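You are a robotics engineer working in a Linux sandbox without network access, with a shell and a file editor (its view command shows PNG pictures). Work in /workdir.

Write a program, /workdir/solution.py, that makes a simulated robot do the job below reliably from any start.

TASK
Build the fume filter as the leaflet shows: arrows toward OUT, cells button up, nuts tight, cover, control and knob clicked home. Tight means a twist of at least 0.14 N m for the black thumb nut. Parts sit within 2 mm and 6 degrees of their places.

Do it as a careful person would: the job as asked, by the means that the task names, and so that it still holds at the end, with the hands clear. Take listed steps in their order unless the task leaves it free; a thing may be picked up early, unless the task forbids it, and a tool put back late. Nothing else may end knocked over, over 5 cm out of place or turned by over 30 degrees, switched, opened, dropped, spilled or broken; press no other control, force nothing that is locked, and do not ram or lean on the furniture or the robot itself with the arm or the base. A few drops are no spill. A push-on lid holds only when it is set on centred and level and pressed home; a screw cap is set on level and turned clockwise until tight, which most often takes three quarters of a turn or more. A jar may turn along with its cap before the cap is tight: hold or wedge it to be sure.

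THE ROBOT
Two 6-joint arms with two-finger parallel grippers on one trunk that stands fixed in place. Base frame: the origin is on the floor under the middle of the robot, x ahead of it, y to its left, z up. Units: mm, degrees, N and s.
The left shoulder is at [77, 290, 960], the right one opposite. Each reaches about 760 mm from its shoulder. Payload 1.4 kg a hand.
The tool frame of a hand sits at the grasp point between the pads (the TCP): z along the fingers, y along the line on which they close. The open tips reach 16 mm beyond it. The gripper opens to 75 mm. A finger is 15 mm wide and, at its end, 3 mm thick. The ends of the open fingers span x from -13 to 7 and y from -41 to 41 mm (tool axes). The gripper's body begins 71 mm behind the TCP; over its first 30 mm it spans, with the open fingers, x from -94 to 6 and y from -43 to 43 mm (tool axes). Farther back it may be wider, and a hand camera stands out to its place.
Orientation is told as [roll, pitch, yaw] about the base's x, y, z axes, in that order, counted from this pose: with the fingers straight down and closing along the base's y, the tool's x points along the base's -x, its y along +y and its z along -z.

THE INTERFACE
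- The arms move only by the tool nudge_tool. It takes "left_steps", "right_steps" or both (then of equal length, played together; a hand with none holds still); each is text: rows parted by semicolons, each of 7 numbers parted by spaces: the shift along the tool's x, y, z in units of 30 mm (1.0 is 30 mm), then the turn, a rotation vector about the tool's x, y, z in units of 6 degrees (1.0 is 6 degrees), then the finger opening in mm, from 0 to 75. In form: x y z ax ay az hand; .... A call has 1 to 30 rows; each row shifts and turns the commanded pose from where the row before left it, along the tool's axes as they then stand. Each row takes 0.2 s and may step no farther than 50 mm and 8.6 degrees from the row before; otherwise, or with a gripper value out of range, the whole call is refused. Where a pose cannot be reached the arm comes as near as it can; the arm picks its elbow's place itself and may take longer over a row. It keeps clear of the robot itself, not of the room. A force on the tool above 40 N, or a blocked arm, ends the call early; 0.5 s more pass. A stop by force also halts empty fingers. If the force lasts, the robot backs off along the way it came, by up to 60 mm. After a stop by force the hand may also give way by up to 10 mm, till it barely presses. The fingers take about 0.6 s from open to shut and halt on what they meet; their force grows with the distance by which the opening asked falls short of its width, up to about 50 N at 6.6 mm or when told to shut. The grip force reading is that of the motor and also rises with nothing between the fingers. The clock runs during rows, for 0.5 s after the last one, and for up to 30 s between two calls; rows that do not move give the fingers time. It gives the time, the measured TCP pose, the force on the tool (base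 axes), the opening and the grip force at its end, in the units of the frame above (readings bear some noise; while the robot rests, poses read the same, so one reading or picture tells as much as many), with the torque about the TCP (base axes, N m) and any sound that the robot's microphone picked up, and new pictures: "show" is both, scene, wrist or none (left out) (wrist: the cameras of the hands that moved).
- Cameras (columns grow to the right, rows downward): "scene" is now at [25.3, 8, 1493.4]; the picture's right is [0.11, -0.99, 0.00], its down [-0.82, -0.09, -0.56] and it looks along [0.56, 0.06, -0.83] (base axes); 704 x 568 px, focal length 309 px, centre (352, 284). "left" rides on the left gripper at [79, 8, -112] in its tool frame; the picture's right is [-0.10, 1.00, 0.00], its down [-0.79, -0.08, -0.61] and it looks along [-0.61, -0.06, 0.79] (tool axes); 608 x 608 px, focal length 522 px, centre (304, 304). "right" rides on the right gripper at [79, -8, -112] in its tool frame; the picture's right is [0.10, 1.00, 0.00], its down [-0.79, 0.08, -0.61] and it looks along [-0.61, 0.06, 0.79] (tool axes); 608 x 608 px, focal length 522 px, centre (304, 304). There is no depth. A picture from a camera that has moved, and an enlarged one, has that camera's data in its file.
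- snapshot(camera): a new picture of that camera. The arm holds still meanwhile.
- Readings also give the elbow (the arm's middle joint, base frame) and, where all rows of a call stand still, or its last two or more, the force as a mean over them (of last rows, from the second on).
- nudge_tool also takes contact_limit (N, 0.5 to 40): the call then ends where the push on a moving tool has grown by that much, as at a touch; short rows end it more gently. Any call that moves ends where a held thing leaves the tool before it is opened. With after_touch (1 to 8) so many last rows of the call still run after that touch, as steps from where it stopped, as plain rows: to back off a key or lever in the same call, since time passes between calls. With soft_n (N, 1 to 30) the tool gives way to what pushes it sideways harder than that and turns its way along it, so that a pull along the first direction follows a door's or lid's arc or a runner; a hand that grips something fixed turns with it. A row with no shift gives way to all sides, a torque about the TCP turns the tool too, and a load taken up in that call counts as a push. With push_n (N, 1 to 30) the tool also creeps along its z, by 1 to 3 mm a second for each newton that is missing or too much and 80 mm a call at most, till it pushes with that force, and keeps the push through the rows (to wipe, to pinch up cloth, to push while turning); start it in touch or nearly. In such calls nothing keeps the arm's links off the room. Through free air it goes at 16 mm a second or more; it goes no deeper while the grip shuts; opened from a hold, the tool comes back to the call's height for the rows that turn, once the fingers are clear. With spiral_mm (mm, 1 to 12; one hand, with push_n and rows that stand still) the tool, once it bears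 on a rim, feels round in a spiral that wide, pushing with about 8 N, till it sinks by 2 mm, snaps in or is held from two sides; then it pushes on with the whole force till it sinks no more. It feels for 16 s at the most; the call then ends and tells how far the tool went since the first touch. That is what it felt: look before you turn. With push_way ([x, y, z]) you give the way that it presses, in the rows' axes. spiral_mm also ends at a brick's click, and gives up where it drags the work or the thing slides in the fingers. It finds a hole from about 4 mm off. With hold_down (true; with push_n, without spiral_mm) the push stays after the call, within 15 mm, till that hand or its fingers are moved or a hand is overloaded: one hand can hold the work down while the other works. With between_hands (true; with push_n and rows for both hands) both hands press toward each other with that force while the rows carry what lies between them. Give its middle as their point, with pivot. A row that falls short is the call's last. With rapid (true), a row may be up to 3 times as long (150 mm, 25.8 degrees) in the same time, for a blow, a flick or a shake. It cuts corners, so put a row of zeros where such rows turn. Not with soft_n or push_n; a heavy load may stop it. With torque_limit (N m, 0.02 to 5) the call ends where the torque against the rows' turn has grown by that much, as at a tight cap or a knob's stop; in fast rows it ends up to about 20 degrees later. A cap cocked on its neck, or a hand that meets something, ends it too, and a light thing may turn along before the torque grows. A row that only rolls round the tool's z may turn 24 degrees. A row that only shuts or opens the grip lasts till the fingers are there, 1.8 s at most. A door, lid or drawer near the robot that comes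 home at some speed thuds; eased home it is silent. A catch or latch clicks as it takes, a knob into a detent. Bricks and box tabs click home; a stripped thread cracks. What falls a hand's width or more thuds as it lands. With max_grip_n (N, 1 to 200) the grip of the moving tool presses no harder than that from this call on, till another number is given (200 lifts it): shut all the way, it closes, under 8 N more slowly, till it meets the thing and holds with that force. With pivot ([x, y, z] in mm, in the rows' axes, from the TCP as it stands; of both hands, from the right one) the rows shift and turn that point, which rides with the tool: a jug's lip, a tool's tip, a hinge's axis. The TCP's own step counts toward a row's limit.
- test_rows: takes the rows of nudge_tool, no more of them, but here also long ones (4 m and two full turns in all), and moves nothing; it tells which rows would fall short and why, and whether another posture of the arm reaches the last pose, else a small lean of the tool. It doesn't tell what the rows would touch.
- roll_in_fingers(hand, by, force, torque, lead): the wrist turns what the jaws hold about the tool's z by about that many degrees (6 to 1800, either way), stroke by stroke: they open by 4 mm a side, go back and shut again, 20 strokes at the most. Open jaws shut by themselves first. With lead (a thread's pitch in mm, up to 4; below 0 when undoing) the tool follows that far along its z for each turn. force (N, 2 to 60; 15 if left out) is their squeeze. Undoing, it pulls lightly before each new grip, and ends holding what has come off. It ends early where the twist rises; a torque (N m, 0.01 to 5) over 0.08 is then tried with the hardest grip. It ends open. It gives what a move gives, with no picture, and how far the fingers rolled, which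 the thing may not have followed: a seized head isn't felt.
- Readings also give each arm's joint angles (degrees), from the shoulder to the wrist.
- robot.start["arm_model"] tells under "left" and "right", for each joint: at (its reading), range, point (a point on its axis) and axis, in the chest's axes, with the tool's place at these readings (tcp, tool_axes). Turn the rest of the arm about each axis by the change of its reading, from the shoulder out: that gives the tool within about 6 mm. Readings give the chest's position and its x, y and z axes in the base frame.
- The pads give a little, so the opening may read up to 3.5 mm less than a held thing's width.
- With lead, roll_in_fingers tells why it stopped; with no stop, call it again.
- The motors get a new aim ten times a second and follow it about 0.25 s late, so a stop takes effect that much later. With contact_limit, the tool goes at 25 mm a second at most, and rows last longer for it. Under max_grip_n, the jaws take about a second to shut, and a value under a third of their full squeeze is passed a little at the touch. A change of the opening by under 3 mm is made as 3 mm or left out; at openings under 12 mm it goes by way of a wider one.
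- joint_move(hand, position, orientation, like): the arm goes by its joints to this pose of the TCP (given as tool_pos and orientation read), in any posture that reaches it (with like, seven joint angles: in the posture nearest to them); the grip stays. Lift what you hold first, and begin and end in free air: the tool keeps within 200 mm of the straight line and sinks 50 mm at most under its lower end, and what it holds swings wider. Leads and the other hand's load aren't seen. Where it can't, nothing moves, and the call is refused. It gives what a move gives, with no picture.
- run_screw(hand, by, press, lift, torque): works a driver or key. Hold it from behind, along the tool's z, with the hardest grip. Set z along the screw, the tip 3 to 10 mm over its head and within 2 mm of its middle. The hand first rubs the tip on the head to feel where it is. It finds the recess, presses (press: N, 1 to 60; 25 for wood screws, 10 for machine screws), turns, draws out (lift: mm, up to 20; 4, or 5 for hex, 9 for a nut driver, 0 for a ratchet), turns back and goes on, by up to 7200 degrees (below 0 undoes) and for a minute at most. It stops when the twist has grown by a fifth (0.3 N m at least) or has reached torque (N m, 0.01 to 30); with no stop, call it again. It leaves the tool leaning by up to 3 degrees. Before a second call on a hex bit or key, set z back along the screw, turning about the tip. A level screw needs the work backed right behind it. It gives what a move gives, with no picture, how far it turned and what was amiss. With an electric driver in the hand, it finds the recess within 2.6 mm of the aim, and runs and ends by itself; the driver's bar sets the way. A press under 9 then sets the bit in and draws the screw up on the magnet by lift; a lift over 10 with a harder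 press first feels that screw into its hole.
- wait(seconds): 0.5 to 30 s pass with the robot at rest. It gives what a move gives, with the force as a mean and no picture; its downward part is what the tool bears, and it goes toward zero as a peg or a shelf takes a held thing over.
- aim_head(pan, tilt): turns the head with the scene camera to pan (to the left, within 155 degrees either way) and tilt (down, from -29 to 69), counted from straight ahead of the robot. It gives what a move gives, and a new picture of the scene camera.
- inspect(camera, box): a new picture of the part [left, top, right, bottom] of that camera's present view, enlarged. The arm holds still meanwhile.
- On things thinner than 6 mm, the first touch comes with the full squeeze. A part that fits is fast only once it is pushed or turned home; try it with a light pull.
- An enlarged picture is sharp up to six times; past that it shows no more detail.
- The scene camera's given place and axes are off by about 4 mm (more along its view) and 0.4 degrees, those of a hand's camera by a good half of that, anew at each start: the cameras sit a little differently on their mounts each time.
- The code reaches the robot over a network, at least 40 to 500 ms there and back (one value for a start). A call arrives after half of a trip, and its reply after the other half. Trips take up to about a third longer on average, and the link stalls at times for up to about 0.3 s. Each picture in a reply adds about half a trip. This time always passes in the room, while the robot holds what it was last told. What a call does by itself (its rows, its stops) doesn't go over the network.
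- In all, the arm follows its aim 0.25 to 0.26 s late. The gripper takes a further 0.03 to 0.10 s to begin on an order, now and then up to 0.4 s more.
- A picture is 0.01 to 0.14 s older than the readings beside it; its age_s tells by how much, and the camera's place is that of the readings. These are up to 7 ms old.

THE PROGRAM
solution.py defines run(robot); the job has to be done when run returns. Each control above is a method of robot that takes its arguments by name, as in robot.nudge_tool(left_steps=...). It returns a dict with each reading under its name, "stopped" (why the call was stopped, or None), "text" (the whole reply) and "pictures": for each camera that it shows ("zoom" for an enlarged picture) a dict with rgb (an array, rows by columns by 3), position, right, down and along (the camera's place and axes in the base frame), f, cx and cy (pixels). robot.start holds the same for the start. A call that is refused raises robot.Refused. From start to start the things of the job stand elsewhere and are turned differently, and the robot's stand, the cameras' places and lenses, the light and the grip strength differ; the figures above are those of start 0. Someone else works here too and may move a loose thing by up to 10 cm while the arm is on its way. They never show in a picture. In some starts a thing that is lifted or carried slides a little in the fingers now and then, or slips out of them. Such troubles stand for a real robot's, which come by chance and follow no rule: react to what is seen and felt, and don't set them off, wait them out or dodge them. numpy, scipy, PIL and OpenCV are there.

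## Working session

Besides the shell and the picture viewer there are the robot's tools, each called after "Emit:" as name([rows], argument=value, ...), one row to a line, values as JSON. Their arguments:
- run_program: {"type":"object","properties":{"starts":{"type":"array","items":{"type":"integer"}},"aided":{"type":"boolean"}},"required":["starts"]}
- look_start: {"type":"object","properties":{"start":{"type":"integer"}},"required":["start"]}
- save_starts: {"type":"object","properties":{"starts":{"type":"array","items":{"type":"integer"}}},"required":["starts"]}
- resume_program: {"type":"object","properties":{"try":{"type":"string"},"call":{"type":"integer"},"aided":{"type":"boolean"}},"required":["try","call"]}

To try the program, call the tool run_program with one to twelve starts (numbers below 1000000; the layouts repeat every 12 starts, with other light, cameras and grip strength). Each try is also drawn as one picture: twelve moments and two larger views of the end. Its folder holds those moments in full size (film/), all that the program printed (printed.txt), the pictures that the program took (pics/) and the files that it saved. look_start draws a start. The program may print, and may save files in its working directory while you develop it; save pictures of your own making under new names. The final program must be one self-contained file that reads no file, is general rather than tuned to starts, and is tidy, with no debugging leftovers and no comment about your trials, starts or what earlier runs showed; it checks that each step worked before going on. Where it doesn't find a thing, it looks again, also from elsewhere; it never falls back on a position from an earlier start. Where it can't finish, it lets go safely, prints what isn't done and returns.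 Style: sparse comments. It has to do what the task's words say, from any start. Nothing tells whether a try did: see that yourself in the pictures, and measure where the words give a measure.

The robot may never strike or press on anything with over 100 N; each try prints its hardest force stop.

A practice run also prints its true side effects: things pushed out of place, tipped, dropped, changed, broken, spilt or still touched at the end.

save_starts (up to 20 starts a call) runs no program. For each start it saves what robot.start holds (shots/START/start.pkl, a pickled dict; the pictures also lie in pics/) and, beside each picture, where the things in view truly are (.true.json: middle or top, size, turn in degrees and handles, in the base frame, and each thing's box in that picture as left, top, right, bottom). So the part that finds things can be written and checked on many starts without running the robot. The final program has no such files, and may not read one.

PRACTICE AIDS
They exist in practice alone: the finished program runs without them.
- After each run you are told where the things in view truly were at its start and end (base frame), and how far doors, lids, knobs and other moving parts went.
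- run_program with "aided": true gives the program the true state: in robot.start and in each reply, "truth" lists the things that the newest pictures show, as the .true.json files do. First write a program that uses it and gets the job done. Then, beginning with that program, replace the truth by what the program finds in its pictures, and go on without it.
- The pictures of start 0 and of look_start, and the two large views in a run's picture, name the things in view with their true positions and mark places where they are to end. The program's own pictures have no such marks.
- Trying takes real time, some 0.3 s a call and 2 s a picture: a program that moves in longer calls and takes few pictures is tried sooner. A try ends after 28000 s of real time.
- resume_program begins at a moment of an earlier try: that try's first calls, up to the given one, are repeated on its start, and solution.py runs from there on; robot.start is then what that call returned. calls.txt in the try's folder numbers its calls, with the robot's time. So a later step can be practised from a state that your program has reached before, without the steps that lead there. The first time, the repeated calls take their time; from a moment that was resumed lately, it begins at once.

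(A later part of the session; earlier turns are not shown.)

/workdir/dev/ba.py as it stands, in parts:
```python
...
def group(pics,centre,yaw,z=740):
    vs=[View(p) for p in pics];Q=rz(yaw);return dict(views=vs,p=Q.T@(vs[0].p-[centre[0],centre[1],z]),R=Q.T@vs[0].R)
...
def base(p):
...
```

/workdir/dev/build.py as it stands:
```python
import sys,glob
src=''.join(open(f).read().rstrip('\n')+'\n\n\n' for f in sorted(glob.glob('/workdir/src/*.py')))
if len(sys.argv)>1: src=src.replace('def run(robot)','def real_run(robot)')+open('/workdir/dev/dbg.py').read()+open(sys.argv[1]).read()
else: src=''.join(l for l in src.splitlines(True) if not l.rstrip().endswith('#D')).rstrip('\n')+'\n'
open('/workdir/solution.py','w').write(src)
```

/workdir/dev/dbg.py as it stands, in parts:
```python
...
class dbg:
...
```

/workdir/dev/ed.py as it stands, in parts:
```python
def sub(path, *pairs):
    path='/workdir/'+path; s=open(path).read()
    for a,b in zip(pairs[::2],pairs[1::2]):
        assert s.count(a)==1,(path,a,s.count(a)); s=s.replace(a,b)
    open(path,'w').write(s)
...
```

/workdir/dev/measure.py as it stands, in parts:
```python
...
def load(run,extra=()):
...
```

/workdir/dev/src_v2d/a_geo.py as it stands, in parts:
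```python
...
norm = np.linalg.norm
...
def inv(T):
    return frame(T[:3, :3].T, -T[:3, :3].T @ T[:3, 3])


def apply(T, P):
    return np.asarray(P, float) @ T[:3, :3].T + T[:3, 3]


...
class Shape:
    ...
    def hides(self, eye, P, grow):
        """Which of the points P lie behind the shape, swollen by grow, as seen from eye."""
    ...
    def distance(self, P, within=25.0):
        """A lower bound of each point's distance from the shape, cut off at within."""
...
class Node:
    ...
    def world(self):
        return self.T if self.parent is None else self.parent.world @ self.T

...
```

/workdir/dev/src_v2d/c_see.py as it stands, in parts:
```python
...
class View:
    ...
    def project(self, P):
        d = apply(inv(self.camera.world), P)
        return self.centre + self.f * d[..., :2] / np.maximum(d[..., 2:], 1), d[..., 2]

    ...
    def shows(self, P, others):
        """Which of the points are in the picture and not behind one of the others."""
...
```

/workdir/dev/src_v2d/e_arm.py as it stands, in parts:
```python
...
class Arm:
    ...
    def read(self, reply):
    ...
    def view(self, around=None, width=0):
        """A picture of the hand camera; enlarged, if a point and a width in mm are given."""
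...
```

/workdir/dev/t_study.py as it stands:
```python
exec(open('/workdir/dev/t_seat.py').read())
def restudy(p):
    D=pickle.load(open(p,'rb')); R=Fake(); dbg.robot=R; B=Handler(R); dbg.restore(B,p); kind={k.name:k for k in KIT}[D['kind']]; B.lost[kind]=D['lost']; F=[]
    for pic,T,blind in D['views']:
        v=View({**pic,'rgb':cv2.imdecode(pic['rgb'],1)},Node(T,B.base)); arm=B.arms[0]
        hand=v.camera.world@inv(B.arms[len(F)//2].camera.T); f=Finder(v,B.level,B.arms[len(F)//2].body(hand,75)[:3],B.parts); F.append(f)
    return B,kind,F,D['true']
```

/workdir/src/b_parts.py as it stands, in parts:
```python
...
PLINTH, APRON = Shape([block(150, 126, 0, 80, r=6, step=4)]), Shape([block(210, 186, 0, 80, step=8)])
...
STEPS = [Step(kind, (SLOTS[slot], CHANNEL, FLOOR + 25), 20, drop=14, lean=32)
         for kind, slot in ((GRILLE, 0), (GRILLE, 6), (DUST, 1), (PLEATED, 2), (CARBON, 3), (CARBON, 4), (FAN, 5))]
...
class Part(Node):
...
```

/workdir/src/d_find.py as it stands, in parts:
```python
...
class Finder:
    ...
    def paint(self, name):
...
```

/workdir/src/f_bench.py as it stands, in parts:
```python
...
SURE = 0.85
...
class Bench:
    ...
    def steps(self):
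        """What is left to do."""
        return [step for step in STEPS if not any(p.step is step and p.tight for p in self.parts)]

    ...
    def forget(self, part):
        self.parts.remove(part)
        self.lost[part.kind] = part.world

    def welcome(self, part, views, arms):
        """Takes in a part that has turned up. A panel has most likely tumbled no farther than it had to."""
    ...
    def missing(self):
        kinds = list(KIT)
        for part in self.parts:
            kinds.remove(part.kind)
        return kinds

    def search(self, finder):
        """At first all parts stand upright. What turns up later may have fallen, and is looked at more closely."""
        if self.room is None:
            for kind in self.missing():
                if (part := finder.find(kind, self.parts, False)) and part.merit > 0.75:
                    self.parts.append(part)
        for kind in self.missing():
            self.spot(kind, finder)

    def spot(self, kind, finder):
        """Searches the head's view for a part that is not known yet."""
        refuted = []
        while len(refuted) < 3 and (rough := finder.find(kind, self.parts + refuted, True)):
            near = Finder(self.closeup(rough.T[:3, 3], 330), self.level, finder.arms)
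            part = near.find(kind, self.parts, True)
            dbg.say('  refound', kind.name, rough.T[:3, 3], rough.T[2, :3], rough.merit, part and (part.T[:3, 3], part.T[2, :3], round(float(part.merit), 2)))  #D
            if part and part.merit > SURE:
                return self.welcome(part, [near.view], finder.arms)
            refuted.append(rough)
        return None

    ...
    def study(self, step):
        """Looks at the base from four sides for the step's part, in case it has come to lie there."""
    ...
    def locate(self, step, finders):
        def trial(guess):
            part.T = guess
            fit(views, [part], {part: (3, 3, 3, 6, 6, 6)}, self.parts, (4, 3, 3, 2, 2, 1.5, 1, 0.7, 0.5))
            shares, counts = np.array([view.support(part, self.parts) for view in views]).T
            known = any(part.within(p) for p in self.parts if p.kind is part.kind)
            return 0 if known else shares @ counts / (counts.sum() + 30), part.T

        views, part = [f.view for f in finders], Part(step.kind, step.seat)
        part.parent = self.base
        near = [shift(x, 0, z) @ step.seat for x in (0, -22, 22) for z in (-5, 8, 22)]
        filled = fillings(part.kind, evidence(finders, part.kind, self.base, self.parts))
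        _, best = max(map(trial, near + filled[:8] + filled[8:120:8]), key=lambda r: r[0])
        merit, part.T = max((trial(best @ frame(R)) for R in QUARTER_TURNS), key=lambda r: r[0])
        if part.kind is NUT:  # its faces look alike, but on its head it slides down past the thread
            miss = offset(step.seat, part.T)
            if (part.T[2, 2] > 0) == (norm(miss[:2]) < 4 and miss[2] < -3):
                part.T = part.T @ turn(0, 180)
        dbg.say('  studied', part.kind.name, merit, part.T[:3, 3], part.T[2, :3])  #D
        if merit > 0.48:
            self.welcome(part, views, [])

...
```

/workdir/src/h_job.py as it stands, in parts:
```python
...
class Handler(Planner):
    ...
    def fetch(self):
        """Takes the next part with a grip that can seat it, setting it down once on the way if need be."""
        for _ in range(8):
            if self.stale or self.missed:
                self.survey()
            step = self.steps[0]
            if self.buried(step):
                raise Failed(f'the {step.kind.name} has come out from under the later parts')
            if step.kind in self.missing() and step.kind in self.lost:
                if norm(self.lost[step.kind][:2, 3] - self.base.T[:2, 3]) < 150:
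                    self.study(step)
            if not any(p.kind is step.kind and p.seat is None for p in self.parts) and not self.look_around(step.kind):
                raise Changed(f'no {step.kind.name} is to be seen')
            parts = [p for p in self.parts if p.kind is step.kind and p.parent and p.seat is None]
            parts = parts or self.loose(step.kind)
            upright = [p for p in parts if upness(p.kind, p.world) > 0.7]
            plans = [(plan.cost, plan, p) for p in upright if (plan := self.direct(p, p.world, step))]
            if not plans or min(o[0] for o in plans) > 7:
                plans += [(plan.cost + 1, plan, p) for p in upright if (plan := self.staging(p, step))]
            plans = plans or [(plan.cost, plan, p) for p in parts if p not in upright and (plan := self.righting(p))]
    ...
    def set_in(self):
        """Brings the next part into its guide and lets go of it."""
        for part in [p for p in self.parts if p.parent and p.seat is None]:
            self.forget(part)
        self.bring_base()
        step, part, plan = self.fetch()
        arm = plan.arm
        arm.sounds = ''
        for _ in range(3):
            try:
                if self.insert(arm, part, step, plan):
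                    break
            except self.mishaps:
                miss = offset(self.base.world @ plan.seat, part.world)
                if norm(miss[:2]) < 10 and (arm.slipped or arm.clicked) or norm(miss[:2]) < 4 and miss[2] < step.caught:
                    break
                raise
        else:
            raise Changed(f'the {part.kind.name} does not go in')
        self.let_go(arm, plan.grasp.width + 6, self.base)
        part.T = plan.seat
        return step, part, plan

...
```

```bash
cd /workdir; cat > /tmp/e.py <<'EOF'
exec(open('/workdir/dev/ed.py').read())
sub('src/h_job.py','''        for part in [p for p in self.parts if p.parent and p.seat is None]:
            self.forget(part)
''','''        for part in [p for p in self.parts if p.parent and p.seat is None]:
            self.forget(part)
            self.study(self.steps[0])
''')
EOF
python /tmp/e.py; cat > /tmp/h2.py <<'EOF'
exec(open('/workdir/dev/t_study.py').read())
ps=sorted(glob.glob('/workdir/runs/05[57]_start2*/y_*.pkl'))[int(sys.argv[1])::2]
for p in ps:
    B,kind,F,true=restudy(p); dbg.f=io.StringIO(); got=[]
    step=[s for s in STEPS if s.kind is kind]; step=step[min(sum(q.kind is kind and q.step is not None for q in B.parts),len(step)-1)]
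    real=Part.within; seen=[]
    def within_(a,b): seen.append(a); return real(a,b)
    B.welcome=lambda *a:None
    say=dbg.say; dbg.say=lambda *a:got.append(a) if a[0]=='  studied' else None
    import inspect
    def spy(*a):
        if a[0]=='  studied': got.append((a[2],inspect.currentframe().f_back.f_locals['part']))
    dbg.say=spy
    B.locate(step,F); merit,part=got[-1]
    own=[]
    rng=np.random.default_rng(0); E=kind.shape.edges[:,:3]*0.8; P=apply(part.world,E)
    for f in F:
        sh=f.view.shows(P,B.parts); x,y=f.view.project(P[sh])[0].round().astype(int).T; ok=~f.blind[y,x]
        own+=list((f.paint(kind.colour)*(1-f.paint('grey')))[y,x][ok])
    deep=min(q.shape.distance(apply(inv(q.world),apply(part.world,kind.shape.edges[:,:3]))).min() for q in B.parts)
    frac=np.mean(np.min([q.shape.distance(apply(inv(q.world),apply(part.world,kind.shape.edges[:,:3]))) for q in B.parts],0)<-1.5)
    print(p[-15:-4],kind.name[:9],true[-1:] ,'merit %.2f'%merit,part.T[:3,3].round(),'own %.2f of %d'%(np.mean(own),len(own)),'deep %.1f frac %.2f'%(deep,frac),flush=True)
EOF
python /tmp/h2.py 0 > /tmp/r0.txt 2>&1 & python /tmp/h2.py 1 > /tmp/r1.txt 2>&1; wait; sort /tmp/r0.txt /tmp/r1.txt
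```

```text
t204/y_0477 speed con [([46.0, -39.0, 22.0], 90)] merit 0.53 [ 45. -44.  21.] own 0.37 of 1256 deep -3.5 frac 0.08
t204/y_0563 speed con [([46.0, -39.0, 22.0], 90)] merit 0.53 [ 46. -44.  21.] own 0.37 of 1252 deep -3.4 frac 0.08
t204/y_0649 speed con [([46.0, -39.0, 22.0], 90)] merit 0.54 [ 45. -44.  21.] own 0.38 of 1264 deep -3.4 frac 0.08
t204/y_0688 speed con [([45.0, -39.0, 18.0], 90)] merit 0.55 [ 44. -44.  17.] own 0.28 of 1082 deep -3.4 frac 0.08
t204/y_0868 thumb nut [([-2.0, 36.0, 72.0], 30)] merit 0.61 [-2. 36. 72.] own 0.63 of 1240 deep 0.6 frac 0.00
t205/y_0310 cell [([-29.0, -46.0, 24.0], 0)] merit 0.61 [-44.  14.  15.] own 0.98 of 2270 deep -0.2 frac 0.00
t205/y_0364 speed con [] merit 0.41 [ 42. -39.  24.] own 0.32 of 1344 deep -3.6 frac 0.05
t205/y_0450 speed con [] merit 0.39 [ 42. -39.  24.] own 0.30 of 1382 deep -3.6 frac 0.06
t205/y_0536 speed con [] merit 0.39 [ 42. -39.  24.] own 0.30 of 1396 deep -3.6 frac 0.05
t205/y_0622 speed con [] merit 0.40 [ 42. -39.  24.] own 0.28 of 1385 deep -3.5 frac 0.06
t205/y_0928 thumb nut [([-0.0, 52.0, 81.0], 0)] merit 0.38 [-47. -26.  21.] own 0.71 of 691 deep -1.5 frac 0.00
t205/y_1015 thumb nut [([-0.0, 52.0, 81.0], 0)] merit 0.45 [-54. -26.  16.] own 0.67 of 729 deep -1.3 frac 0.00
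t205/y_1102 thumb nut [([-0.0, 52.0, 81.0], 0)] merit 0.34 [-50. -26.  16.] own 0.68 of 696 deep -1.2 frac 0.00
t205/y_1191 thumb nut [([-0.0, 52.0, 81.0], 0)] merit 0.40 [-46. -26.  22.] own 0.69 of 688 deep -1.5 frac 0.00
t209/y_0233 cell [([-29.0, -47.0, 24.0], 0)] merit 0.67 [-45. -23.  35.] own 0.86 of 2272 deep -0.1 frac 0.00
t214/y_0231 cell [([-22.0, -39.0, 30.0], 69)] merit 0.65 [-23. -40.  29.] own 0.89 of 1894 deep -6.0 frac 0.10
t214/y_0329 hood [([23.0, 15.0, 47.0], 4)] merit 0.53 [22. 16. 48.] own 0.99 of 5582 deep -0.2 frac 0.00
t214/y_0495 damper ri [([-1.0, 52.0, 65.0], 0)] merit 0.20 [-19. -26.  57.] own 0.00 of 767 deep -1.4 frac 0.00
t214/y_0654 thumb nut [([17.0, 29.0, 67.0], 180)] merit 0.48 [-50. -26.  21.] own 0.66 of 934 deep -0.8 frac 0.00
t214/y_0718 thumb nut [([21.0, 29.0, 67.0], 180)] merit 0.62 [21. 29. 67.] own 0.65 of 1246 deep -0.3 frac 0.00
t214/y_0817 thumb nut [([1.0, -33.0, 75.0], 180)] merit 0.63 [  0. -33.  74.] own 0.60 of 1237 deep -1.1 frac 0.00
t214/y_0918 thumb nut [([0.0, -32.0, 75.0], 180)] merit 0.63 [ -0. -32.  74.] own 0.59 of 1214 deep -1.4 frac 0.00
t214/y_1070 thumb nut [([2.0, -33.0, 75.0], 180)] merit 0.63 [  1. -33.  74.] own 0.60 of 1224 deep -1.3 frac 0.00
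t214/y_1217 knob [] merit 0.27 [ 39. -42.  27.] own 0.01 of 556 deep -9.5 frac 0.27
t214/y_1366 knob [] merit 0.26 [ 17. -53.  24.] own 0.00 of 1139 deep 2.0 frac 0.00
t214/y_1515 knob [] merit 0.27 [ 17. -53.  23.] own 0.00 of 1157 deep 2.0 frac 0.00
t214/y_1664 knob [] merit 0.27 [ 37. -47.  28.] own 0.01 of 603 deep -9.2 frac 0.24
t215/y_0719 thumb nut [([1.0, 52.0, 75.0], 0)] merit 0.65 [  0. -32.  74.] own 0.59 of 1236 deep -1.1 frac 0.00
```

```bash
cd /workdir; grep -n "def hides" -A16 src/a_geo.py; cat > /tmp/e.py <<'EOF'
exec(open('/workdir/dev/ed.py').read())
sub('src/h_job.py','''            self.forget(part)
            self.study(self.steps[0])
''','''            self.forget(part)
''','''            if step.kind in self.missing() and step.kind in self.lost:
                if norm(self.lost[step.kind][:2, 3] - self.base.T[:2, 3]) < 150:
                    self.study(step)
''','''            if self.lost_at_base(step.kind):
                self.study(step)
''')
sub('src/f_bench.py','''    def search(self, finder):
''','''    def lost_at_base(self, kind):
        return kind in self.missing() and kind in self.lost and norm(self.lost[kind][:2, 3] - self.base.T[:2, 3]) < 150

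    def search(self, finder):
''','''        """Searches the head's view for a part that is not known yet."""
        refuted = []
''','''        """Searches the head's view for a part that is not known yet. One on the base could pass for one behind it."""
        def behind_base(part):
            eye, point = apply(inv(self.base.T), [finder.view.camera.world[:3, 3], part.T[:3, 3]])
            return PLINTH.hides(eye, point[None], 0)[0]

        refuted = []
''','''            if part and part.merit > SURE:
                return self.welcome(part, [near.view], finder.arms)''','''            if part and part.merit > SURE and not (self.lost_at_base(kind) and behind_base(part)):
                return self.welcome(part, [near.view], finder.arms)''',
'''        _, best = max(map(trial, near + filled[:8] + filled[8:120:8]), key=lambda r: r[0])
''','''        apart = [filled[k] for k in sorted(np.unique([T[:3, 3] // 15 for T in filled], axis=0, return_index=True)[1])]
        _, best = max(map(trial, near + filled[:6] + filled[6:120:8] + apart[1:14]), key=lambda r: r[0])
''','if merit > 0.48:','if merit > 0.5:')
EOF
python /tmp/e.py; python /tmp/h2.py 0 > /tmp/r0.txt 2>&1 & python /tmp/h2.py 1 > /tmp/r1.txt 2>&1; wait; sort /tmp/r0.txt /tmp/r1.txt | cut -c1-100
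cat > /tmp/i.py <<'EOF'
exec(open('/workdir/dev/t_study.py').read())
B,args=load('/workdir/runs/057_start218/k_0457.pkl')
for p in ((504.6,-108.4,747.6),(520,-120,747),(540,-130,747),(430,40,747)):
    eye,point=apply(inv(B.base.T),[np.array([25,8,1493.]),np.array(p)]); print(PLINTH.hides(eye,point[None],0))
print(np.unique([],axis=0,return_index=True))
EOF
python /tmp/i.py
```

```text
160:    def hides(self, eye, P, grow):
161-        """Which of the points P lie behind the shape, swollen by grow, as seen from eye."""
162-        d = P - eye
163-        length = norm(d, axis=1)
164-        out = np.zeros(len(P), bool)
165-
166-        def passing(piece, among):
167-            c = piece.mid - eye
168-            t = np.clip(d[among] @ c / length[among], 0, length[among])
169-            return among[c @ c - 2 * t * (d[among] @ c) / length[among] + t * t < (piece.radius + abs(grow)) ** 2]
170-
171-        near = passing(self, np.arange(len(P)))
172-        for s in self.solids if len(near) else ():
173-            k = passing(s, near)
174-            rate = d[k] @ s.planes[:, :3].T
175-            t = (grow - s.planes[:, :3] @ eye - s.planes[:, 3]) / np.where(abs(rate) < 1e-9, 1e-9, rate)
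176-            enter = np.where(rate <= -1e-9, t, 0).max(1)
t204/y_0477 speed con [([46.0, -39.0, 22.0], 90)] merit 0.53 [ 45. -44.  21.] own 0.37 of 1256 deep 
t204/y_0563 speed con [([46.0, -39.0, 22.0], 90)] merit 0.53 [ 46. -44.  21.] own 0.37 of 1252 deep 
t204/y_0649 speed con [([46.0, -39.0, 22.0], 90)] merit 0.54 [ 45. -44.  21.] own 0.38 of 1268 deep 
t204/y_0688 speed con [([45.0, -39.0, 18.0], 90)] merit 0.55 [ 44. -44.  17.] own 0.28 of 1082 deep 
t204/y_0868 thumb nut [([-2.0, 36.0, 72.0], 30)] merit 0.61 [-2. 36. 72.] own 0.63 of 1240 deep 0.6 
t205/y_0310 cell [([-29.0, -46.0, 24.0], 0)] merit 0.61 [-44.  14.  15.] own 0.98 of 2270 deep -0.2 
t205/y_0364 speed con [] merit 0.41 [ 42. -39.  24.] own 0.32 of 1344 deep -3.6 frac 0.05
t205/y_0450 speed con [] merit 0.39 [ 42. -39.  24.] own 0.30 of 1382 deep -3.6 frac 0.06
t205/y_0536 speed con [] merit 0.39 [ 42. -39.  24.] own 0.30 of 1396 deep -3.6 frac 0.05
t205/y_0622 speed con [] merit 0.33 [ 44. -44.  13.] own 0.43 of 560 deep -3.6 frac 0.18
t205/y_0928 thumb nut [([-0.0, 52.0, 81.0], 0)] merit 0.38 [-48. -26.  20.] own 0.72 of 681 deep -1.
t205/y_1015 thumb nut [([-0.0, 52.0, 81.0], 0)] merit 0.45 [-54. -26.  16.] own 0.67 of 729 deep -1.
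t205/y_1102 thumb nut [([-0.0, 52.0, 81.0], 0)] merit 0.38 [-47. -26.  22.] own 0.71 of 690 deep -1.
t205/y_1191 thumb nut [([-0.0, 52.0, 81.0], 0)] merit 0.33 [-50. -26.  16.] own 0.67 of 677 deep -1.
t209/y_0233 cell [([-29.0, -47.0, 24.0], 0)] merit 0.67 [-45. -23.  35.] own 0.86 of 2272 deep -0.1 
t214/y_0231 cell [([-22.0, -39.0, 30.0], 69)] merit 0.65 [-23. -40.  29.] own 0.88 of 1895 deep -6.0
t214/y_0329 hood [([23.0, 15.0, 47.0], 4)] merit 0.53 [22. 16. 48.] own 0.99 of 5582 deep -0.2 frac 
t214/y_0495 damper ri [([-1.0, 52.0, 65.0], 0)] merit 0.20 [-19. -26.  57.] own 0.00 of 767 deep -1.
t214/y_0654 thumb nut [([17.0, 29.0, 67.0], 180)] merit 0.62 [16. 30. 67.] own 0.65 of 1248 deep 0.0
t214/y_0718 thumb nut [([21.0, 29.0, 67.0], 180)] merit 0.62 [21. 29. 67.] own 0.65 of 1246 deep -0.
t214/y_0817 thumb nut [([1.0, -33.0, 75.0], 180)] merit 0.63 [  0. -33.  74.] own 0.60 of 1237 deep 
t214/y_0918 thumb nut [([0.0, -32.0, 75.0], 180)] merit 0.63 [ -0. -32.  74.] own 0.59 of 1214 deep 
t214/y_1070 thumb nut [([2.0, -33.0, 75.0], 180)] merit 0.63 [  1. -33.  74.] own 0.60 of 1224 deep 
t214/y_1217 knob [] merit 0.27 [ 39. -42.  27.] own 0.01 of 556 deep -9.5 frac 0.27
t214/y_1366 knob [] merit 0.26 [ 17. -53.  24.] own 0.00 of 1139 deep 2.0 frac 0.00
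t214/y_1515 knob [] merit 0.27 [ 17. -53.  23.] own 0.00 of 1157 deep 2.0 frac 0.00
t214/y_1664 knob [] merit 0.27 [ 37. -47.  28.] own 0.01 of 603 deep -9.2 frac 0.24
t215/y_0719 thumb nut [([1.0, 52.0, 75.0], 0)] merit 0.65 [  0. -32.  74.] own 0.59 of 1236 deep -1.
[ True]
[False]
[False]
[False]
(array([], dtype=float64), array([], dtype=int64))
```

```bash
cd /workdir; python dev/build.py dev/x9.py
```

```text
(no output)
```

Emit:
run_program(starts=[198,203,184,185], aided=true)

```text
start 198: the program ran to its end; ended at 1755 s after 959 calls; force stops 0; side effects: none; picture: runs/058_start198/film.png
truly, at the start (base frame, mm): filter base middle [605.0, 55.0, 780.0], turned -97.0 degrees; filter grille middle [474.0, 361.0, 765.0], turned -69.0 degrees; dust filter middle [490.0, 116.0, 765.0], turned -81.0 degrees; pleated filter middle [577.0, 353.0, 765.0], turned -107.0 degrees; carbon cartridge middle [419.0, 252.0, 765.0], turned -88.0 degrees; carbon cartridge middle [686.0, 193.0, 765.0], turned -65.0 degrees; filter fan middle [543.0, 296.0, 765.0], turned -81.0 degrees; filter grille middle [692.0, 268.0, 765.0], turned -114.0 degrees; filter hood middle [725.0, -200.0, 764.0], turned -87.0 degrees; damper ring middle [615.0, -113.0, 744.0], turned -72.0 degrees; battery cell middle [533.0, 222.0, 758.0], turned -82.0 degrees; battery cell middle [419.0, 142.0, 758.0], turned -97.0 degrees; black thumb nut middle [562.0, -154.0, 747.0], turned -104.0 degrees; black thumb nut middle [467.0, -368.0, 747.0], turned -62.0 degrees; cell cover middle [381.0, -202.0, 752.0], turned -65.0 degrees; speed control middle [388.0, -121.0, 755.0], turned -90.0 degrees
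truly, at the end (base frame, mm): filter base middle [433.0, -52.0, 780.0], turned -135.0 degrees; filter grille middle [482.0, -17.0, 771.0], turned -135.0 degrees; dust filter middle [471.0, -27.0, 771.0], turned 45.0 degrees; pleated filter middle [456.0, -42.0, 771.0], turned -135.0 degrees; carbon cartridge middle [441.0, -59.0, 771.0], turned -135.0 degrees; carbon cartridge middle [427.0, -72.0, 771.0], turned -135.0 degrees; filter fan middle [412.0, -87.0, 771.0], turned -135.0 degrees; filter grille middle [399.0, -101.0, 771.0], turned -135.0 degrees; filter hood middle [725.0, -200.0, 764.0], turned -87.0 degrees; damper ring middle [615.0, -113.0, 744.0], turned -72.0 degrees; battery cell middle [533.0, 222.0, 758.0], turned -82.0 degrees; damper ring middle [487.0, -241.0, 744.0], turned -129.0 degrees; battery cell middle [419.0, 142.0, 758.0], turned -97.0 degrees; black thumb nut middle [562.0, -154.0, 747.0], turned -104.0 degrees; black thumb nut middle [467.0, -368.0, 747.0], turned -62.0 degrees; cell cover middle [381.0, -202.0, 752.0], turned -65.0 degrees

start 203: the program ran to its end; ended at 1235 s after 762 calls; force stops 0; side effects: none; picture: runs/058_start203/film.png
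truly, at the start (base frame, mm): filter base middle [549.0, 42.0, 780.0], turned -100.0 degrees; filter grille middle [384.0, 236.0, 765.0], turned -52.0 degrees; dust filter middle [458.0, 254.0, 765.0], turned -90.0 degrees; pleated filter middle [556.0, 356.0, 765.0], turned -94.0 degrees; carbon cartridge middle [579.0, 277.0, 765.0], turned -102.0 degrees; carbon cartridge middle [516.0, 173.0, 765.0], turned -93.0 degrees; filter fan middle [646.0, 162.0, 765.0], turned -114.0 degrees; filter grille middle [691.0, 238.0, 765.0], turned -84.0 degrees; filter hood middle [647.0, -264.0, 764.0], turned -122.0 degrees; damper ring middle [617.0, -109.0, 744.0], turned -76.0 degrees; battery cell middle [435.0, 32.0, 758.0], turned -80.0 degrees; damper ring middle [503.0, -179.0, 744.0], turned -74.0 degrees; battery cell middle [448.0, 163.0, 758.0], turned -110.0 degrees; cell cover middle [418.0, -332.0, 752.0], turned -54.0 degrees; speed control middle [458.0, -195.0, 755.0], turned -86.0 degrees; speed knob middle [392.0, -111.0, 747.0], turned -122.0 degrees
truly, at the end (base frame, mm): filter base middle [428.0, -64.0, 780.0], turned -133.0 degrees; filter grille middle [475.0, -27.0, 771.0], turned -133.0 degrees; dust filter middle [466.0, -38.0, 771.0], turned 47.0 degrees; pleated filter middle [451.0, -54.0, 771.0], turned -133.0 degrees; carbon cartridge middle [422.0, -84.0, 771.0], turned -133.0 degrees; carbon cartridge middle [435.0, -71.0, 771.0], turned -133.0 degrees; filter fan middle [407.0, -100.0, 771.0], turned -133.0 degrees; filter grille middle [395.0, -114.0, 771.0], turned -133.0 degrees; filter hood middle [647.0, -264.0, 764.0], turned -122.0 degrees; damper ring middle [617.0, -109.0, 744.0], turned -76.0 degrees; battery cell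 middle [405.0, 115.0, 758.0], turned -81.0 degrees; damper ring middle [503.0, -179.0, 744.0], turned -74.0 degrees; battery cell middle [448.0, 163.0, 758.0], turned -110.0 degrees; black thumb nut middle [535.0, -266.0, 747.0], turned -85.0 degrees; black thumb nut middle [493.0, -276.0, 747.0], turned -73.0 degrees; cell cover middle [418.0, -332.0, 752.0], turned -54.0 degrees

start 184: the program ran to its end; ended at 1170 s after 656 calls; force stops 0; side effects: none; picture: runs/058_start184/film.png
truly, at the start (base frame, mm): filter base middle [594.0, 56.0, 780.0], turned -97.0 degrees; filter grille middle [531.0, 347.0, 765.0], turned -98.0 degrees; dust filter middle [450.0, 196.0, 765.0], turned -66.0 degrees; pleated filter middle [496.0, 443.0, 765.0], turned -59.0 degrees; carbon cartridge middle [459.0, 316.0, 765.0], turned -94.0 degrees; carbon cartridge middle [561.0, 201.0, 765.0], turned -118.0 degrees; filter fan middle [676.0, 247.0, 765.0], turned -85.0 degrees; filter grille middle [606.0, 326.0, 765.0], turned -72.0 degrees; filter hood middle [646.0, -138.0, 764.0], turned -64.0 degrees; damper ring middle [485.0, -123.0, 744.0], turned -105.0 degrees; battery cell middle [368.0, 94.0, 758.0], turned -114.0 degrees; damper ring middle [527.0, -125.0, 744.0], turned -98.0 degrees; battery cell middle [475.0, 134.0, 758.0], turned -121.0 degrees; black thumb nut middle [521.0, -217.0, 747.0], turned -60.0 degrees; black thumb nut middle [571.0, -297.0, 747.0], turned -91.0 degrees; cell cover middle [451.0, -276.0, 752.0], turned -88.0 degrees
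truly, at the end (base frame, mm): filter base middle [436.0, -52.0, 780.0], turned -134.0 degrees; filter grille middle [484.0, -15.0, 771.0], turned -134.0 degrees; dust filter middle [458.0, -38.0, 763.0], turned 136.0 degrees; pleated filter middle [496.0, 443.0, 765.0], turned -59.0 degrees; carbon cartridge middle [459.0, 316.0, 765.0], turned -94.0 degrees; carbon cartridge middle [561.0, 201.0, 765.0], turned -118.0 degrees; filter fan middle [676.0, 247.0, 765.0], turned -85.0 degrees; filter grille middle [402.0, -102.0, 771.0], turned 47.0 degrees; filter hood middle [646.0, -138.0, 764.0], turned -64.0 degrees; damper ring middle [487.0, -361.0, 744.0], turned -136.0 degrees; battery cell middle [368.0, 94.0, 758.0], turned -114.0 degrees; damper ring middle [527.0, -125.0, 744.0], turned -98.0 degrees; battery cell middle [475.0, 134.0, 758.0], turned -121.0 degrees; black thumb nut middle [521.0, -217.0, 747.0], turned -60.0 degrees; black thumb nut middle [571.0, -297.0, 747.0], turned -91.0 degrees; cell cover middle [451.0, -276.0, 752.0], turned -88.0 degrees
gave up dust filter the dust filter cannot be reached

start 185: the program ran to its end; ended at 1419 s after 849 calls; force stops 0; side effects: none; picture: runs/058_start185/film.png
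truly, at the start (base frame, mm): filter base middle [555.0, 21.0, 780.0], turned -59.0 degrees; dust filter middle [414.0, 207.0, 765.0], turned -108.0 degrees; pleated filter middle [658.0, 330.0, 765.0], turned -87.0 degrees; carbon cartridge middle [455.0, 289.0, 765.0], turned -56.0 degrees; carbon cartridge middle [560.0, 242.0, 765.0], turned -96.0 degrees; filter fan middle [666.0, 181.0, 765.0], turned -74.0 degrees; filter grille middle [735.0, 252.0, 765.0], turned -65.0 degrees; filter hood middle [692.0, -213.0, 764.0], turned -94.0 degrees; battery cell middle [557.0, 156.0, 758.0], turned -57.0 degrees; battery cell middle [473.0, 159.0, 758.0], turned -120.0 degrees; black thumb nut middle [576.0, -280.0, 747.0], turned -65.0 degrees; black thumb nut middle [398.0, -313.0, 747.0], turned -65.0 degrees; cell cover middle [469.0, -318.0, 752.0], turned -77.0 degrees; speed control middle [385.0, -71.0, 755.0], turned -99.0 degrees; speed knob middle [375.0, -17.0, 747.0], turned -112.0 degrees
truly, at the end (base frame, mm): filter base middle [429.0, -56.0, 780.0], turned -133.0 degrees; filter grille middle [477.0, -20.0, 771.0], turned 47.0 degrees; dust filter middle [467.0, -30.0, 771.0], turned -133.0 degrees; pleated filter middle [452.0, -46.0, 771.0], turned -133.0 degrees; carbon cartridge middle [423.0, -78.0, 771.0], turned -133.0 degrees; carbon cartridge middle [436.0, -64.0, 771.0], turned 47.0 degrees; filter fan middle [409.0, -93.0, 771.0], turned -133.0 degrees; filter grille middle [396.0, -106.0, 771.0], turned -133.0 degrees; filter hood middle [692.0, -213.0, 764.0], turned -94.0 degrees; damper ring middle [513.0, -213.0, 744.0], turned -108.0 degrees; battery cell middle [557.0, 156.0, 758.0], turned -57.0 degrees; damper ring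 middle [575.0, -174.0, 744.0], turned -72.0 degrees; battery cell middle [473.0, 159.0, 758.0], turned -120.0 degrees; black thumb nut middle [576.0, -280.0, 747.0], turned -65.0 degrees; black thumb nut middle [398.0, -313.0, 747.0], turned -65.0 degrees; cell cover middle [469.0, -318.0, 752.0], turned -77.0 degrees
```

```bash
cd /workdir; for s in 198 203 184 185; do echo == $s; grep "DROP\|CHANGED\|studied\|STUDY\|GAVE\|NOT HOME\|make way\|Trace" runs/058_start$s/log.txt | cut -c1-150 ; done; ls runs/058_start184/y_*
```

```text
== 198
  26    44 CHANGED the speed control is not where it was
 285   479 DROP swing dust filter [ 3.2 -3.1  0. ]
 291   486 NOT HOME dust filter
 313   532 STUDY dust filter [([-42.0, 10.0, 40.0], 33)]
 313   532   studied dust filter 0.61 [-41.7  10.3  39.7] [ 0.   0.8 -0.5]
 367   632 NOT HOME dust filter
 389   678 STUDY dust filter [([-44.0, 11.0, 31.0], 0)]
 389   678   studied dust filter 0.62 [-45.5  10.2  30.7] [ 0. -0. -1.]
 513   904 DROP fall pleated filter 15.54 [-2.6 -3.6]
 521   914 NOT HOME pleated filter
 543   958 STUDY pleated filter [([-19.0, 11.0, 41.0], 42)]
 543   958   studied pleated filter 0.62 [-18.4  10.3  40.4] [ 0.   0.7 -0.7]
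 676  1210 DROP swing carbon cartridge [ 2.3 -2.3  0. ]
 682  1218 NOT HOME carbon cartridge
 704  1263 STUDY carbon cartridge [([4.0, 8.0, 41.0], 50)]
 704  1263   studied carbon cartridge 0.39 [-19.    8.8  30.8] [-0.  0. -1.]
 758  1376 STUDY carbon cartridge [([4.0, 8.0, 41.0], 50)]
 758  1376   studied carbon cartridge 0.68 [ 4.7  8.7 40.3] [-0.   0.8 -0.6]
 828  1508 DROP fall carbon cartridge 25.97 [-0.8 -1.3]
 848  1540 CHANGED stopped in row 6 (left hand): the held thing left the tool; the commanded pose is now the measured one
 860  1565 CHANGED the fan faces another way
 877  1611 CHANGED the fan faces another way
== 203
 306   478 DROP swing dust filter [ 2.7 -2.6  0. ]
 312   484 NOT HOME dust filter
 335   526 STUDY dust filter [([-46.0, 9.0, 40.0], 33)]
 335   526   studied dust filter 0.63 [-44.9   8.9  39.9] [-0.   0.5 -0.8]
 454   744 NOT HOME dust filter
 476   784 STUDY dust filter [([-44.0, 10.0, 31.0], 0)]
 476   784   studied dust filter 0.59 [-45.2   9.9  31. ] [ 0.  1. -0.]
 581   957 DROP swing pleated filter [-3.3  3.1 -0. ]
 587   963 NOT HOME pleated filter
 609  1004 STUDY pleated filter [([-24.0, 11.0, 40.0], 31)]
 609  1004   studied pleated filter 0.66 [-24.5  12.2  39.7] [-0.   0.5  0.9]
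 718  1175 DROP fall carbon cartridge 19.84 [-1.2  2. ]
 745  1215 DROP fall fan 20.64 [-1.   1.6]
== 184
 158   244 DROP swing grille [ 3.  -2.8  0. ]
 164   250 NOT HOME grille
 187   297 STUDY grille [([-63.0, 10.0, 40.0], 34)]
 187   297   studied grille 0.56 [-62.4  11.1  39.9] [-0.  -0.6 -0.8]
 274   448 DROP swing grille [ 2.9 -2.8  0. ]
 280   454 NOT HOME grille
 302   498 STUDY grille [([-59.0, 10.0, 31.0], 0), ([59.0, 14.0, 41.0], 41)]
 302   498   studied grille 0.69 [59.3 14.  40.7] [-0.   0.7 -0.8]
 363   604 DROP fall dust filter 22.38 [-0.4  0.3]
 371   612 NOT HOME dust filter
 393   653 STUDY dust filter [([-25.0, 6.0, 23.0], 62)]
 393   653   studied dust filter 0.37 [-59.9   9.9  30. ] [ 0.  1. -0.]
 457   777 CHANGED no dust filter is to be seen
 480   816 STUDY dust filter [([-25.0, 6.0, 23.0], 62)]
 480   816   studied dust filter 0.40 [-59.4   9.9  30.2] [-0. -0.  1.]
 544   940 CHANGED no dust filter is to be seen
 566   979 STUDY dust filter [([-25.0, 6.0, 23.0], 62)]
 566   979   studied dust filter 0.24 [-26.2 -11.8  20.5] [-0.1  0.   1. ]
 630  1104 CHANGED no dust filter is to be seen
 652  1142 STUDY dust filter [([-25.0, 6.0, 23.0], 62)]
 652  1142   studied dust filter 0.66 [-25.1   6.7  22.6] [-0.9  0.5  0. ]
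 652  1142 GAVE UP dust filter the dust filter cannot be reached
== 185
 190   303 DROP swing grille [ 3.4 -3.1  0. ]
 196   309 NOT HOME grille
 219   360 STUDY grille [([-60.0, 11.0, 40.0], 38)]
 219   360   studied grille 0.60 [-60.1  10.9  40.3] [-0.  -0.6  0.8]
 312   518 DROP swing grille [-3.1  2.9 -0. ]
 318   524 NOT HOME grille
 341   573 STUDY grille [([-58.0, 10.0, 31.0], 0), ([59.0, 11.0, 40.0], 31)]
 341   573   studied grille 0.67 [58.9 10.8 39.6] [-0.  -0.9  0.5]
 475   792 DROP swing pleated filter [ 2.2 -2.1  0. ]
 481   798 NOT HOME pleated filter
 503   839 STUDY pleated filter [([-20.0, 8.0, 40.0], 33)]
 503   839   studied pleated filter 0.62 [-20.1   8.8  40. ] [-0.   0.8 -0.5]
 608  1026 DROP fall carbon cartridge 11.64 [ 2.3 -0.7]
 618  1037 NOT HOME carbon cartridge
 640  1079 STUDY carbon cartridge [([0.0, 7.0, 40.0], 29)]
 640  1079   studied carbon cartridge 0.72 [ 0.1  7.5 39.4] [-0.   0.9  0.5]
 834  1398 DROP swing fan [ 2.8 -2.6  0. ]
runs/058_start184/y_0187.pkl
runs/058_start184/y_0302.pkl
runs/058_start184/y_0393.pkl
runs/058_start184/y_0480.pkl
runs/058_start184/y_0566.pkl
runs/058_start184/y_0652.pkl
```

```bash
cd /workdir; sed -n '/^ *313 /,/^ *367 .*NOT HOME/p' runs/058_start198/log.txt | grep -v " settle" | cut -c1-190 | tail -22; echo; sed -n '/^ *335 /,/^ *454 .*NOT HOME/p' runs/058_start203/log.txt | grep -v " settle\| landed" | cut -c1-190 | tail -24; sed -n '/^ *828 /,/^ *900 /p' runs/058_start198/log.txt | grep -v " settle\| landed" | cut -c1-190 | head -40
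```

```text
 339   594   look r [ 0.   0.   0.1 -0.  -0.   0. ] base:0.73 gril:0.61 gril:0.79 dust:0.77
 340   594   look r [-0. -0. -0.  0.  0.  0.] dust:0.76
 340   594  landed [ 0.8  0.1 -0.3 -0.  -0.2 -0.1] 1.11
 340   594 MARK lined
 342   598    down [ 0.4 -0.5  4.9 -0.  -0.2 -0. ] [-0.2  1.7  0.  -0.2 -0.7 -0.4] [-0.17, 0.58, 2.06]
 344   600   look r [ 0.1  0.  -1.9  0.1 -0.  -0. ] base:0.73 gril:0.53 gril:0.79 dust:0.76
 345   600   look r [-0.  -0.  -0.1 -0.   0.   0. ] dust:0.82
 345   600    seen [ 0.3 -0.5  9.8 -0.4  0.  -0.2] [ 0.1 -2.  -0.1  0.2  0.   0. ] [0.34, -0.26, -2.79]
 345   600    sits 0.84 [ 0.2  0.1  9.9 -0.6 -0.3 -0.3] 1.57
 351   608   look r [ 0.   0.   1.1 -0.1 -0.   0. ] base:0.66 cell:0.38[-0.4 -2.5 -0.   0.   0.  -0.6] gril:0.66 gril:0.71 dust:0.71
 351   608    sits 0.69 [-0.1 -0.1  4.6  0.2 -0.6  0.1] 1.11
 351   608    askew [-0.5  0.  10.7  4.5  0.   0.5] gain 0.03
 351   608 SEAT dust filter [-44.6  10.   31. ] [-0.1 -0.1  4.6  0.2 -0.6  0.1] true [-45.1  10.7  31. ] yaw 180.00 tilt 0 [746.0, 796.0] real 475
 358   618   look r [-0.   0.   0.5 -0.  -0.  -0. ] base:0.72 gril:0.75 gril:0.74 dust:0.68
 358   618  landed [-0.6  0.   0.4 -0.4  0.2 -0.2] 0.42
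 361   624    press 5.00 [-0.9  0.3 -0.9] [0.78, 1.9, 7.78]
 362   626    press 8.00 [-2.4 -0.3 -1.8] [-2.89, -3.6, 9.62]
 367   632   look r [-0.1  0.4 -0.2  0.1  0.1  0. ] base:0.66 cell:0.45[ 1.1 -2.7 -0.   0.  -0.  -6.9] gril:0.74 gril:0.71 dust:0.72
 367   632    sits 0.76 [-0.3  0.   3.2 -0.1 -0.1  0.1] 1.26
 367   632    askew [-0.4 -0.2  5.6  0.2 -0.2  0.1] gain -0.12
 367   632 SEAT dust filter [-44.6  10.   31. ] [-0.3  0.   3.2 -0.1 -0.1  0.1] true [-44.4  11.4  31. ] yaw 180.00 tilt 0 [746.0, 796.0] real 489
 367   632 NOT HOME dust filter

 402   671    > nudge_tool the right tool went since the first touch: [-0.5, 0.0, -0.2]
 403   672    seek [ 3.   0.6 25.7 -2.1 -7.   0.1] [0. 0. 0. 0. 0. 0.] None
 404   673    down [ 2.9  0.8 25.3 -2.1 -7.1  0.1] [-0.   0.9  0.5 -1.5 -0.1 -0. ] [-0.3, -0.61, 3.29]
 408   678   look r [ 0.4 -0.2  0.2  0.2 -0.1 -0. ] base:0.63[-1.   1.9  0.  -0.   0.   0.2] cell:0.53 cell:0.50[-0.8  0.7 -0.   0.   0.  -5.6] gril:0.67 gril:0.45 dust:0.78[ -7.5   0.4   4.
 426   711   look r [ 0.1  0.3  0.4 -0.1  0.1  0. ] base:0.69 spee:0.98 gril:0.83 gril:0.67 dust:0.70
 427   711   look r [ 0.   0.  -0.1 -0.   0.  -0. ] dust:0.77
 427   711 MARK lined
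 429   714    down [-0.5  0.1  6.7 -0.1 -0.1  0.2] [-0.1  1.9 -0.4  0.1 -1.  -0.3] [0.37, 0.26, 1.71]
 431   716   look r [ 0.1 -0.1 -1.7  0.  -0.1 -0. ] base:0.70 gril:0.73 gril:0.67 dust:0.77
 432   716   look r [-0.2 -0.2 -0.1 -0.   0.   0. ] dust:0.85
 432   716    seen [-0.4  0.2 11.3 -0.3 -0.6  0. ] [ 0.  -1.6 -0.7  0.7 -0.  -0. ] [1.7, 2.13, -2.6]
 432   716    sits 0.84 [ 0.1 -0.3 11.3  0.4  0.4 -0. ] 1.46
 438   723   look r [-0.6  0.7 -0.5  0.   0.1  0. ] base:0.67 cell:0.56[ 1.8 -2.6 -0.  -0.  -0.  -5.1] cell:0.40 gril:0.70 gril:0.72 dust:0.56
 438   723    sits 0.58 [ 0.4 -0.2  4.3  0.5 -1.   0.1] 1.01
 438   723    askew [ 0.5 -0.3  9.1  4.6 -1.8  0.1] gain 0.16
 438   723 SEAT dust filter [-44.6  10.   31. ] [ 0.4 -0.2  4.3  0.5 -1.   0.1] true [-44.4   8.6  31. ] yaw 180.00 tilt 0 [746.0, 796.0] real 583
 445   732   look r [ 0.  -0.1  1.5 -0.1 -0.1  0. ] base:0.73 gril:0.79 gril:0.81 dust:0.71
 448   737    press 5.00 [-2.5  0.3 -1. ] [-1.26, -0.9, 6.78]
 449   738    press 8.00 [-3.  -0.8 -2.4] [0.84, 1.27, 11.46]
 454   744   look r [-0.1  0.3  0.3  0.2 -0.   0. ] base:0.66 cell:0.59[ 0.8 -2.2 -0.  -0.  -0.   0.3] cell:0.48[ 0.5 -0.1 -0.   0.  -0.   9.5] gril:0.73 gril:0.71 dust:0.71
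 454   744    sits 0.71 [ 0.4 -0.   3.7  0.1 -0.9  0.2] 1.13
 454   744    askew [ 0.8 -4.3  7.7 31.8 -2.3  0.7] gain -0.06
 454   744 SEAT dust filter [-44.6  10.   31. ] [ 0.4 -0.   3.7  0.1 -0.9  0.2] true [-44.4  10.   31. ] yaw 180.00 tilt 0 [746.0, 796.0] real 595
 454   744 NOT HOME dust filter
 828  1508 DROP fall carbon cartridge 25.97 [-0.8 -1.3]
 836  1518   look l [-0.   0.  -0.9  0.   0.1 -0.2] base:0.66 hood:0.52[-1.2  2.9  0.  -0.1 -0.1 -1.3] cell:0.88 carb:0.90 knob:0.79 damp:0.98 damp:0.86 gril:0.75 gril:0.67 thum:0.79[ 1.8 -3
 836  1518    sits 0.90 [-0.2 -0.   0.1 -0.3 -0.2 -0.2] 1.76
 836  1518    askew [-0.5 -1.3  1.1 -0.9  0.3 -0. ] gain 0.02
 836  1518 SEAT carbon cartridge [19.3 10.  31. ] [-0.2 -0.   0.1 -0.3 -0.2 -0.2] true [18.4  9.9 31. ] yaw 0.00 tilt 0 [746.0, 796.0] real 1116
 836  1518 DONE carbon cartridge
 836  1518 fetch fan [540.5 291.5 760.8] left 2.04 20.00 20.00
 839  1524   look l [-0.4 -0.3 -0.1 -0.1  0.1 -0. ] cell:0.61 fan:0.75
 844  1532   look l [ 0.2 -0.1  0.7  0.   0.   0. ] cell:0.66 fan:0.83
 845  1534  take fan [ 1.4  0.1  1.   0.1 -0.3  0.4]
 847  1537  gap 19.20 20.00 36.60
 848  1540    > nudge_tool stopped in row 6 (left hand): the held thing left the tool; the commanded pose is now the measured one
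 848  1540 CHANGED stopped in row 6 (left hand): the held thing left the tool; the commanded pose is now the measured one
 856  1549   base? 0 0.72 [ 0.7 -2.1 -0.2  0.  -0.1 -0.1]
 857  1549   refound fan [533.5 324.4 745.8] [-1. -0. -0.] 1.26 (array([533.5, 324.8, 745.8]), array([-1., -0., -0.]), 1.33)
 857  1549 survey level 735.79 missing [] real 1148
 857  1549 TILTED [('carbon cartridge', [-1.0, 11.0, 31.0], 90), ('filter fan', [-343.0, -199.0, 10.0], 90)]
 857  1549 stage fan [533.5 324.8 745.8] left 11.96 50.00 29.98
 860  1565   look l [-0.3 -0.8  1.6  0.1 -0.1  0. ] cell:0.77 fan:0.77
 860  1565   badge fan [0.22, 0.04, None, None, None, None, None, None]
 860  1565 CHANGED the fan faces another way
 867  1575   base? 0 0.72 [ 0.   0.  -0.   0.  -0.1  0. ]
 867  1575 survey level 735.79 missing [] real 1164
 867  1575 TILTED [('carbon cartridge', [-1.0, 11.0, 31.0], 90), ('filter fan', [-343.0, -199.0, 10.0], 90)]
 867  1575 stage fan [533.8 326.6 745.8] left 9.16 50.00 0.03
 870  1596   look l [-0.1 -0.1 -0.1  0.2  0.2  0. ] cell:0.67 fan:0.83
 877  1611   look l [ 0.1 -0.4 -0.1 -0.   0.1 -0. ] fan:0.85
 877  1611   badge fan [None, None, None, None, None, None, 0.72, 0.9]
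 877  1611 CHANGED the fan faces another way
 885  1623   base? 0 0.72 [ 0.   0.   0.   0.  -0.1  0. ]
 885  1623 survey level 735.79 missing [] real 1204
 885  1623 TILTED [('carbon cartridge', [-1.0, 11.0, 31.0], 90), ('filter fan', [-343.0, -199.0, 10.0], 90)]
 885  1623 stage fan [533.7 327.9 745.8] left 6.87 50.00 30.03
 888  1631   look l [-0.3  1.8 -2.   0.5  0.1 -0. ] fan:0.76[ 0.1 -2.4  0.  -0.   0.  -0.2]
 894  1642   look l [-0.1 -0.3 -0.3 -0.   0.  -0. ] fan:0.76
 896  1645  take fan [-0.6 -0.1  0.   0.4 -0.2 -0.5]
 898  1648  gap 49.30 50.00 36.90
 902  1658   look l [-0.3  0.4  1.8 -0.1  0.   0. ] cell:0.73[ 1.3 -1.4 -0.   0.  -0.   1.2] fan:0.96
 919  1686   look l [-0.4  0.5  0.2  0.   0.   0.1] cell:0.75 fan:0.83
 919  1686 fetch fan [445.2 308.2 760.8] left 3.77 20.00 20.00
```

```bash
cd /workdir; cat > /tmp/i.py <<'EOF'
import re,glob,collections,numpy as np
D=collections.defaultdict(list)
for f in sorted(glob.glob('/workdir/runs/05[2-8]_start*/log.txt')+glob.glob('/workdir/runs/04[0-6]_start*/log.txt')):
    L=open(f).read().splitlines()
    for i,l in enumerate(L):
        m=re.search(r'SEAT ([a-z ]+) \[([^\]]*)\] \[([^\]]*)\] true \[([^\]]*)\] yaw \S+ tilt (\d+)',l)
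        if m:
            seat,off,true=(np.array(m.group(k).split(),float) for k in (2,3,4))
            if abs(true[2]-seat[2])<1.3 and np.hypot(*(true-seat)[:2])<3 and int(m.group(5))%90<3:
                side=[x for x in L[max(i-4,0):i] if ' look ' in x]
                D[m.group(1),f.split('/')[3][:2]].append((off[2],f.split('/')[3],l.split()[0]))
for k,v in sorted(D.items()):
    z=np.array([x[0] for x in v]); print(k,len(z),'mean %.1f sd %.1f max %.1f'%(z.mean(),z.std(),z.max()),[x for x in v if x[0]>2.4][:6])
EOF
python /tmp/i.py
```

```text
('carbon cartridge', '04') 66 mean 0.1 sd 0.3 max 0.6 []
('carbon cartridge', '05') 28 mean 0.3 sd 1.3 max 6.3 [(np.float64(6.3), '058_start185', '681'), (np.float64(2.6), '058_start185', '697')]
('cell', '04') 72 mean -0.4 sd 0.7 max 1.3 []
('cell', '05') 7 mean -0.2 sd 0.2 max 0.3 []
('cell cover', '04') 33 mean -0.3 sd 0.2 max -0.0 []
('cell cover', '05') 4 mean 0.6 sd 0.5 max 1.2 []
('damper ring', '04') 69 mean -0.6 sd 0.9 max 1.6 []
('damper ring', '05') 14 mean -0.3 sd 0.7 max 0.7 []
('dust filter', '04') 36 mean -0.2 sd 0.4 max 0.4 []
('dust filter', '05') 19 mean 0.7 sd 1.7 max 4.6 [(np.float64(4.6), '058_start198', '351'), (np.float64(3.2), '058_start198', '367'), (np.float64(4.3), '058_start203', '438'), (np.float64(3.7), '058_start203', '454')]
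('fan', '04') 34 mean -0.1 sd 0.4 max 0.8 []
('fan', '05') 14 mean -0.1 sd 0.3 max 0.4 []
('grille', '04') 70 mean 0.2 sd 0.3 max 1.1 []
('grille', '05') 35 mean 0.1 sd 0.5 max 1.9 []
('hood', '04') 32 mean 0.6 sd 0.4 max 1.2 []
('hood', '05') 7 mean 0.6 sd 0.3 max 0.9 []
('knob', '04') 9 mean 1.3 sd 0.5 max 2.1 []
('pleated filter', '04') 34 mean 0.0 sd 0.3 max 0.5 []
('pleated filter', '05') 14 mean -0.0 sd 0.3 max 0.5 []
('thumb nut', '04') 125 mean -0.1 sd 0.7 max 2.1 []
('thumb nut', '05') 8 mean -0.3 sd 0.4 max 0.3 []
```

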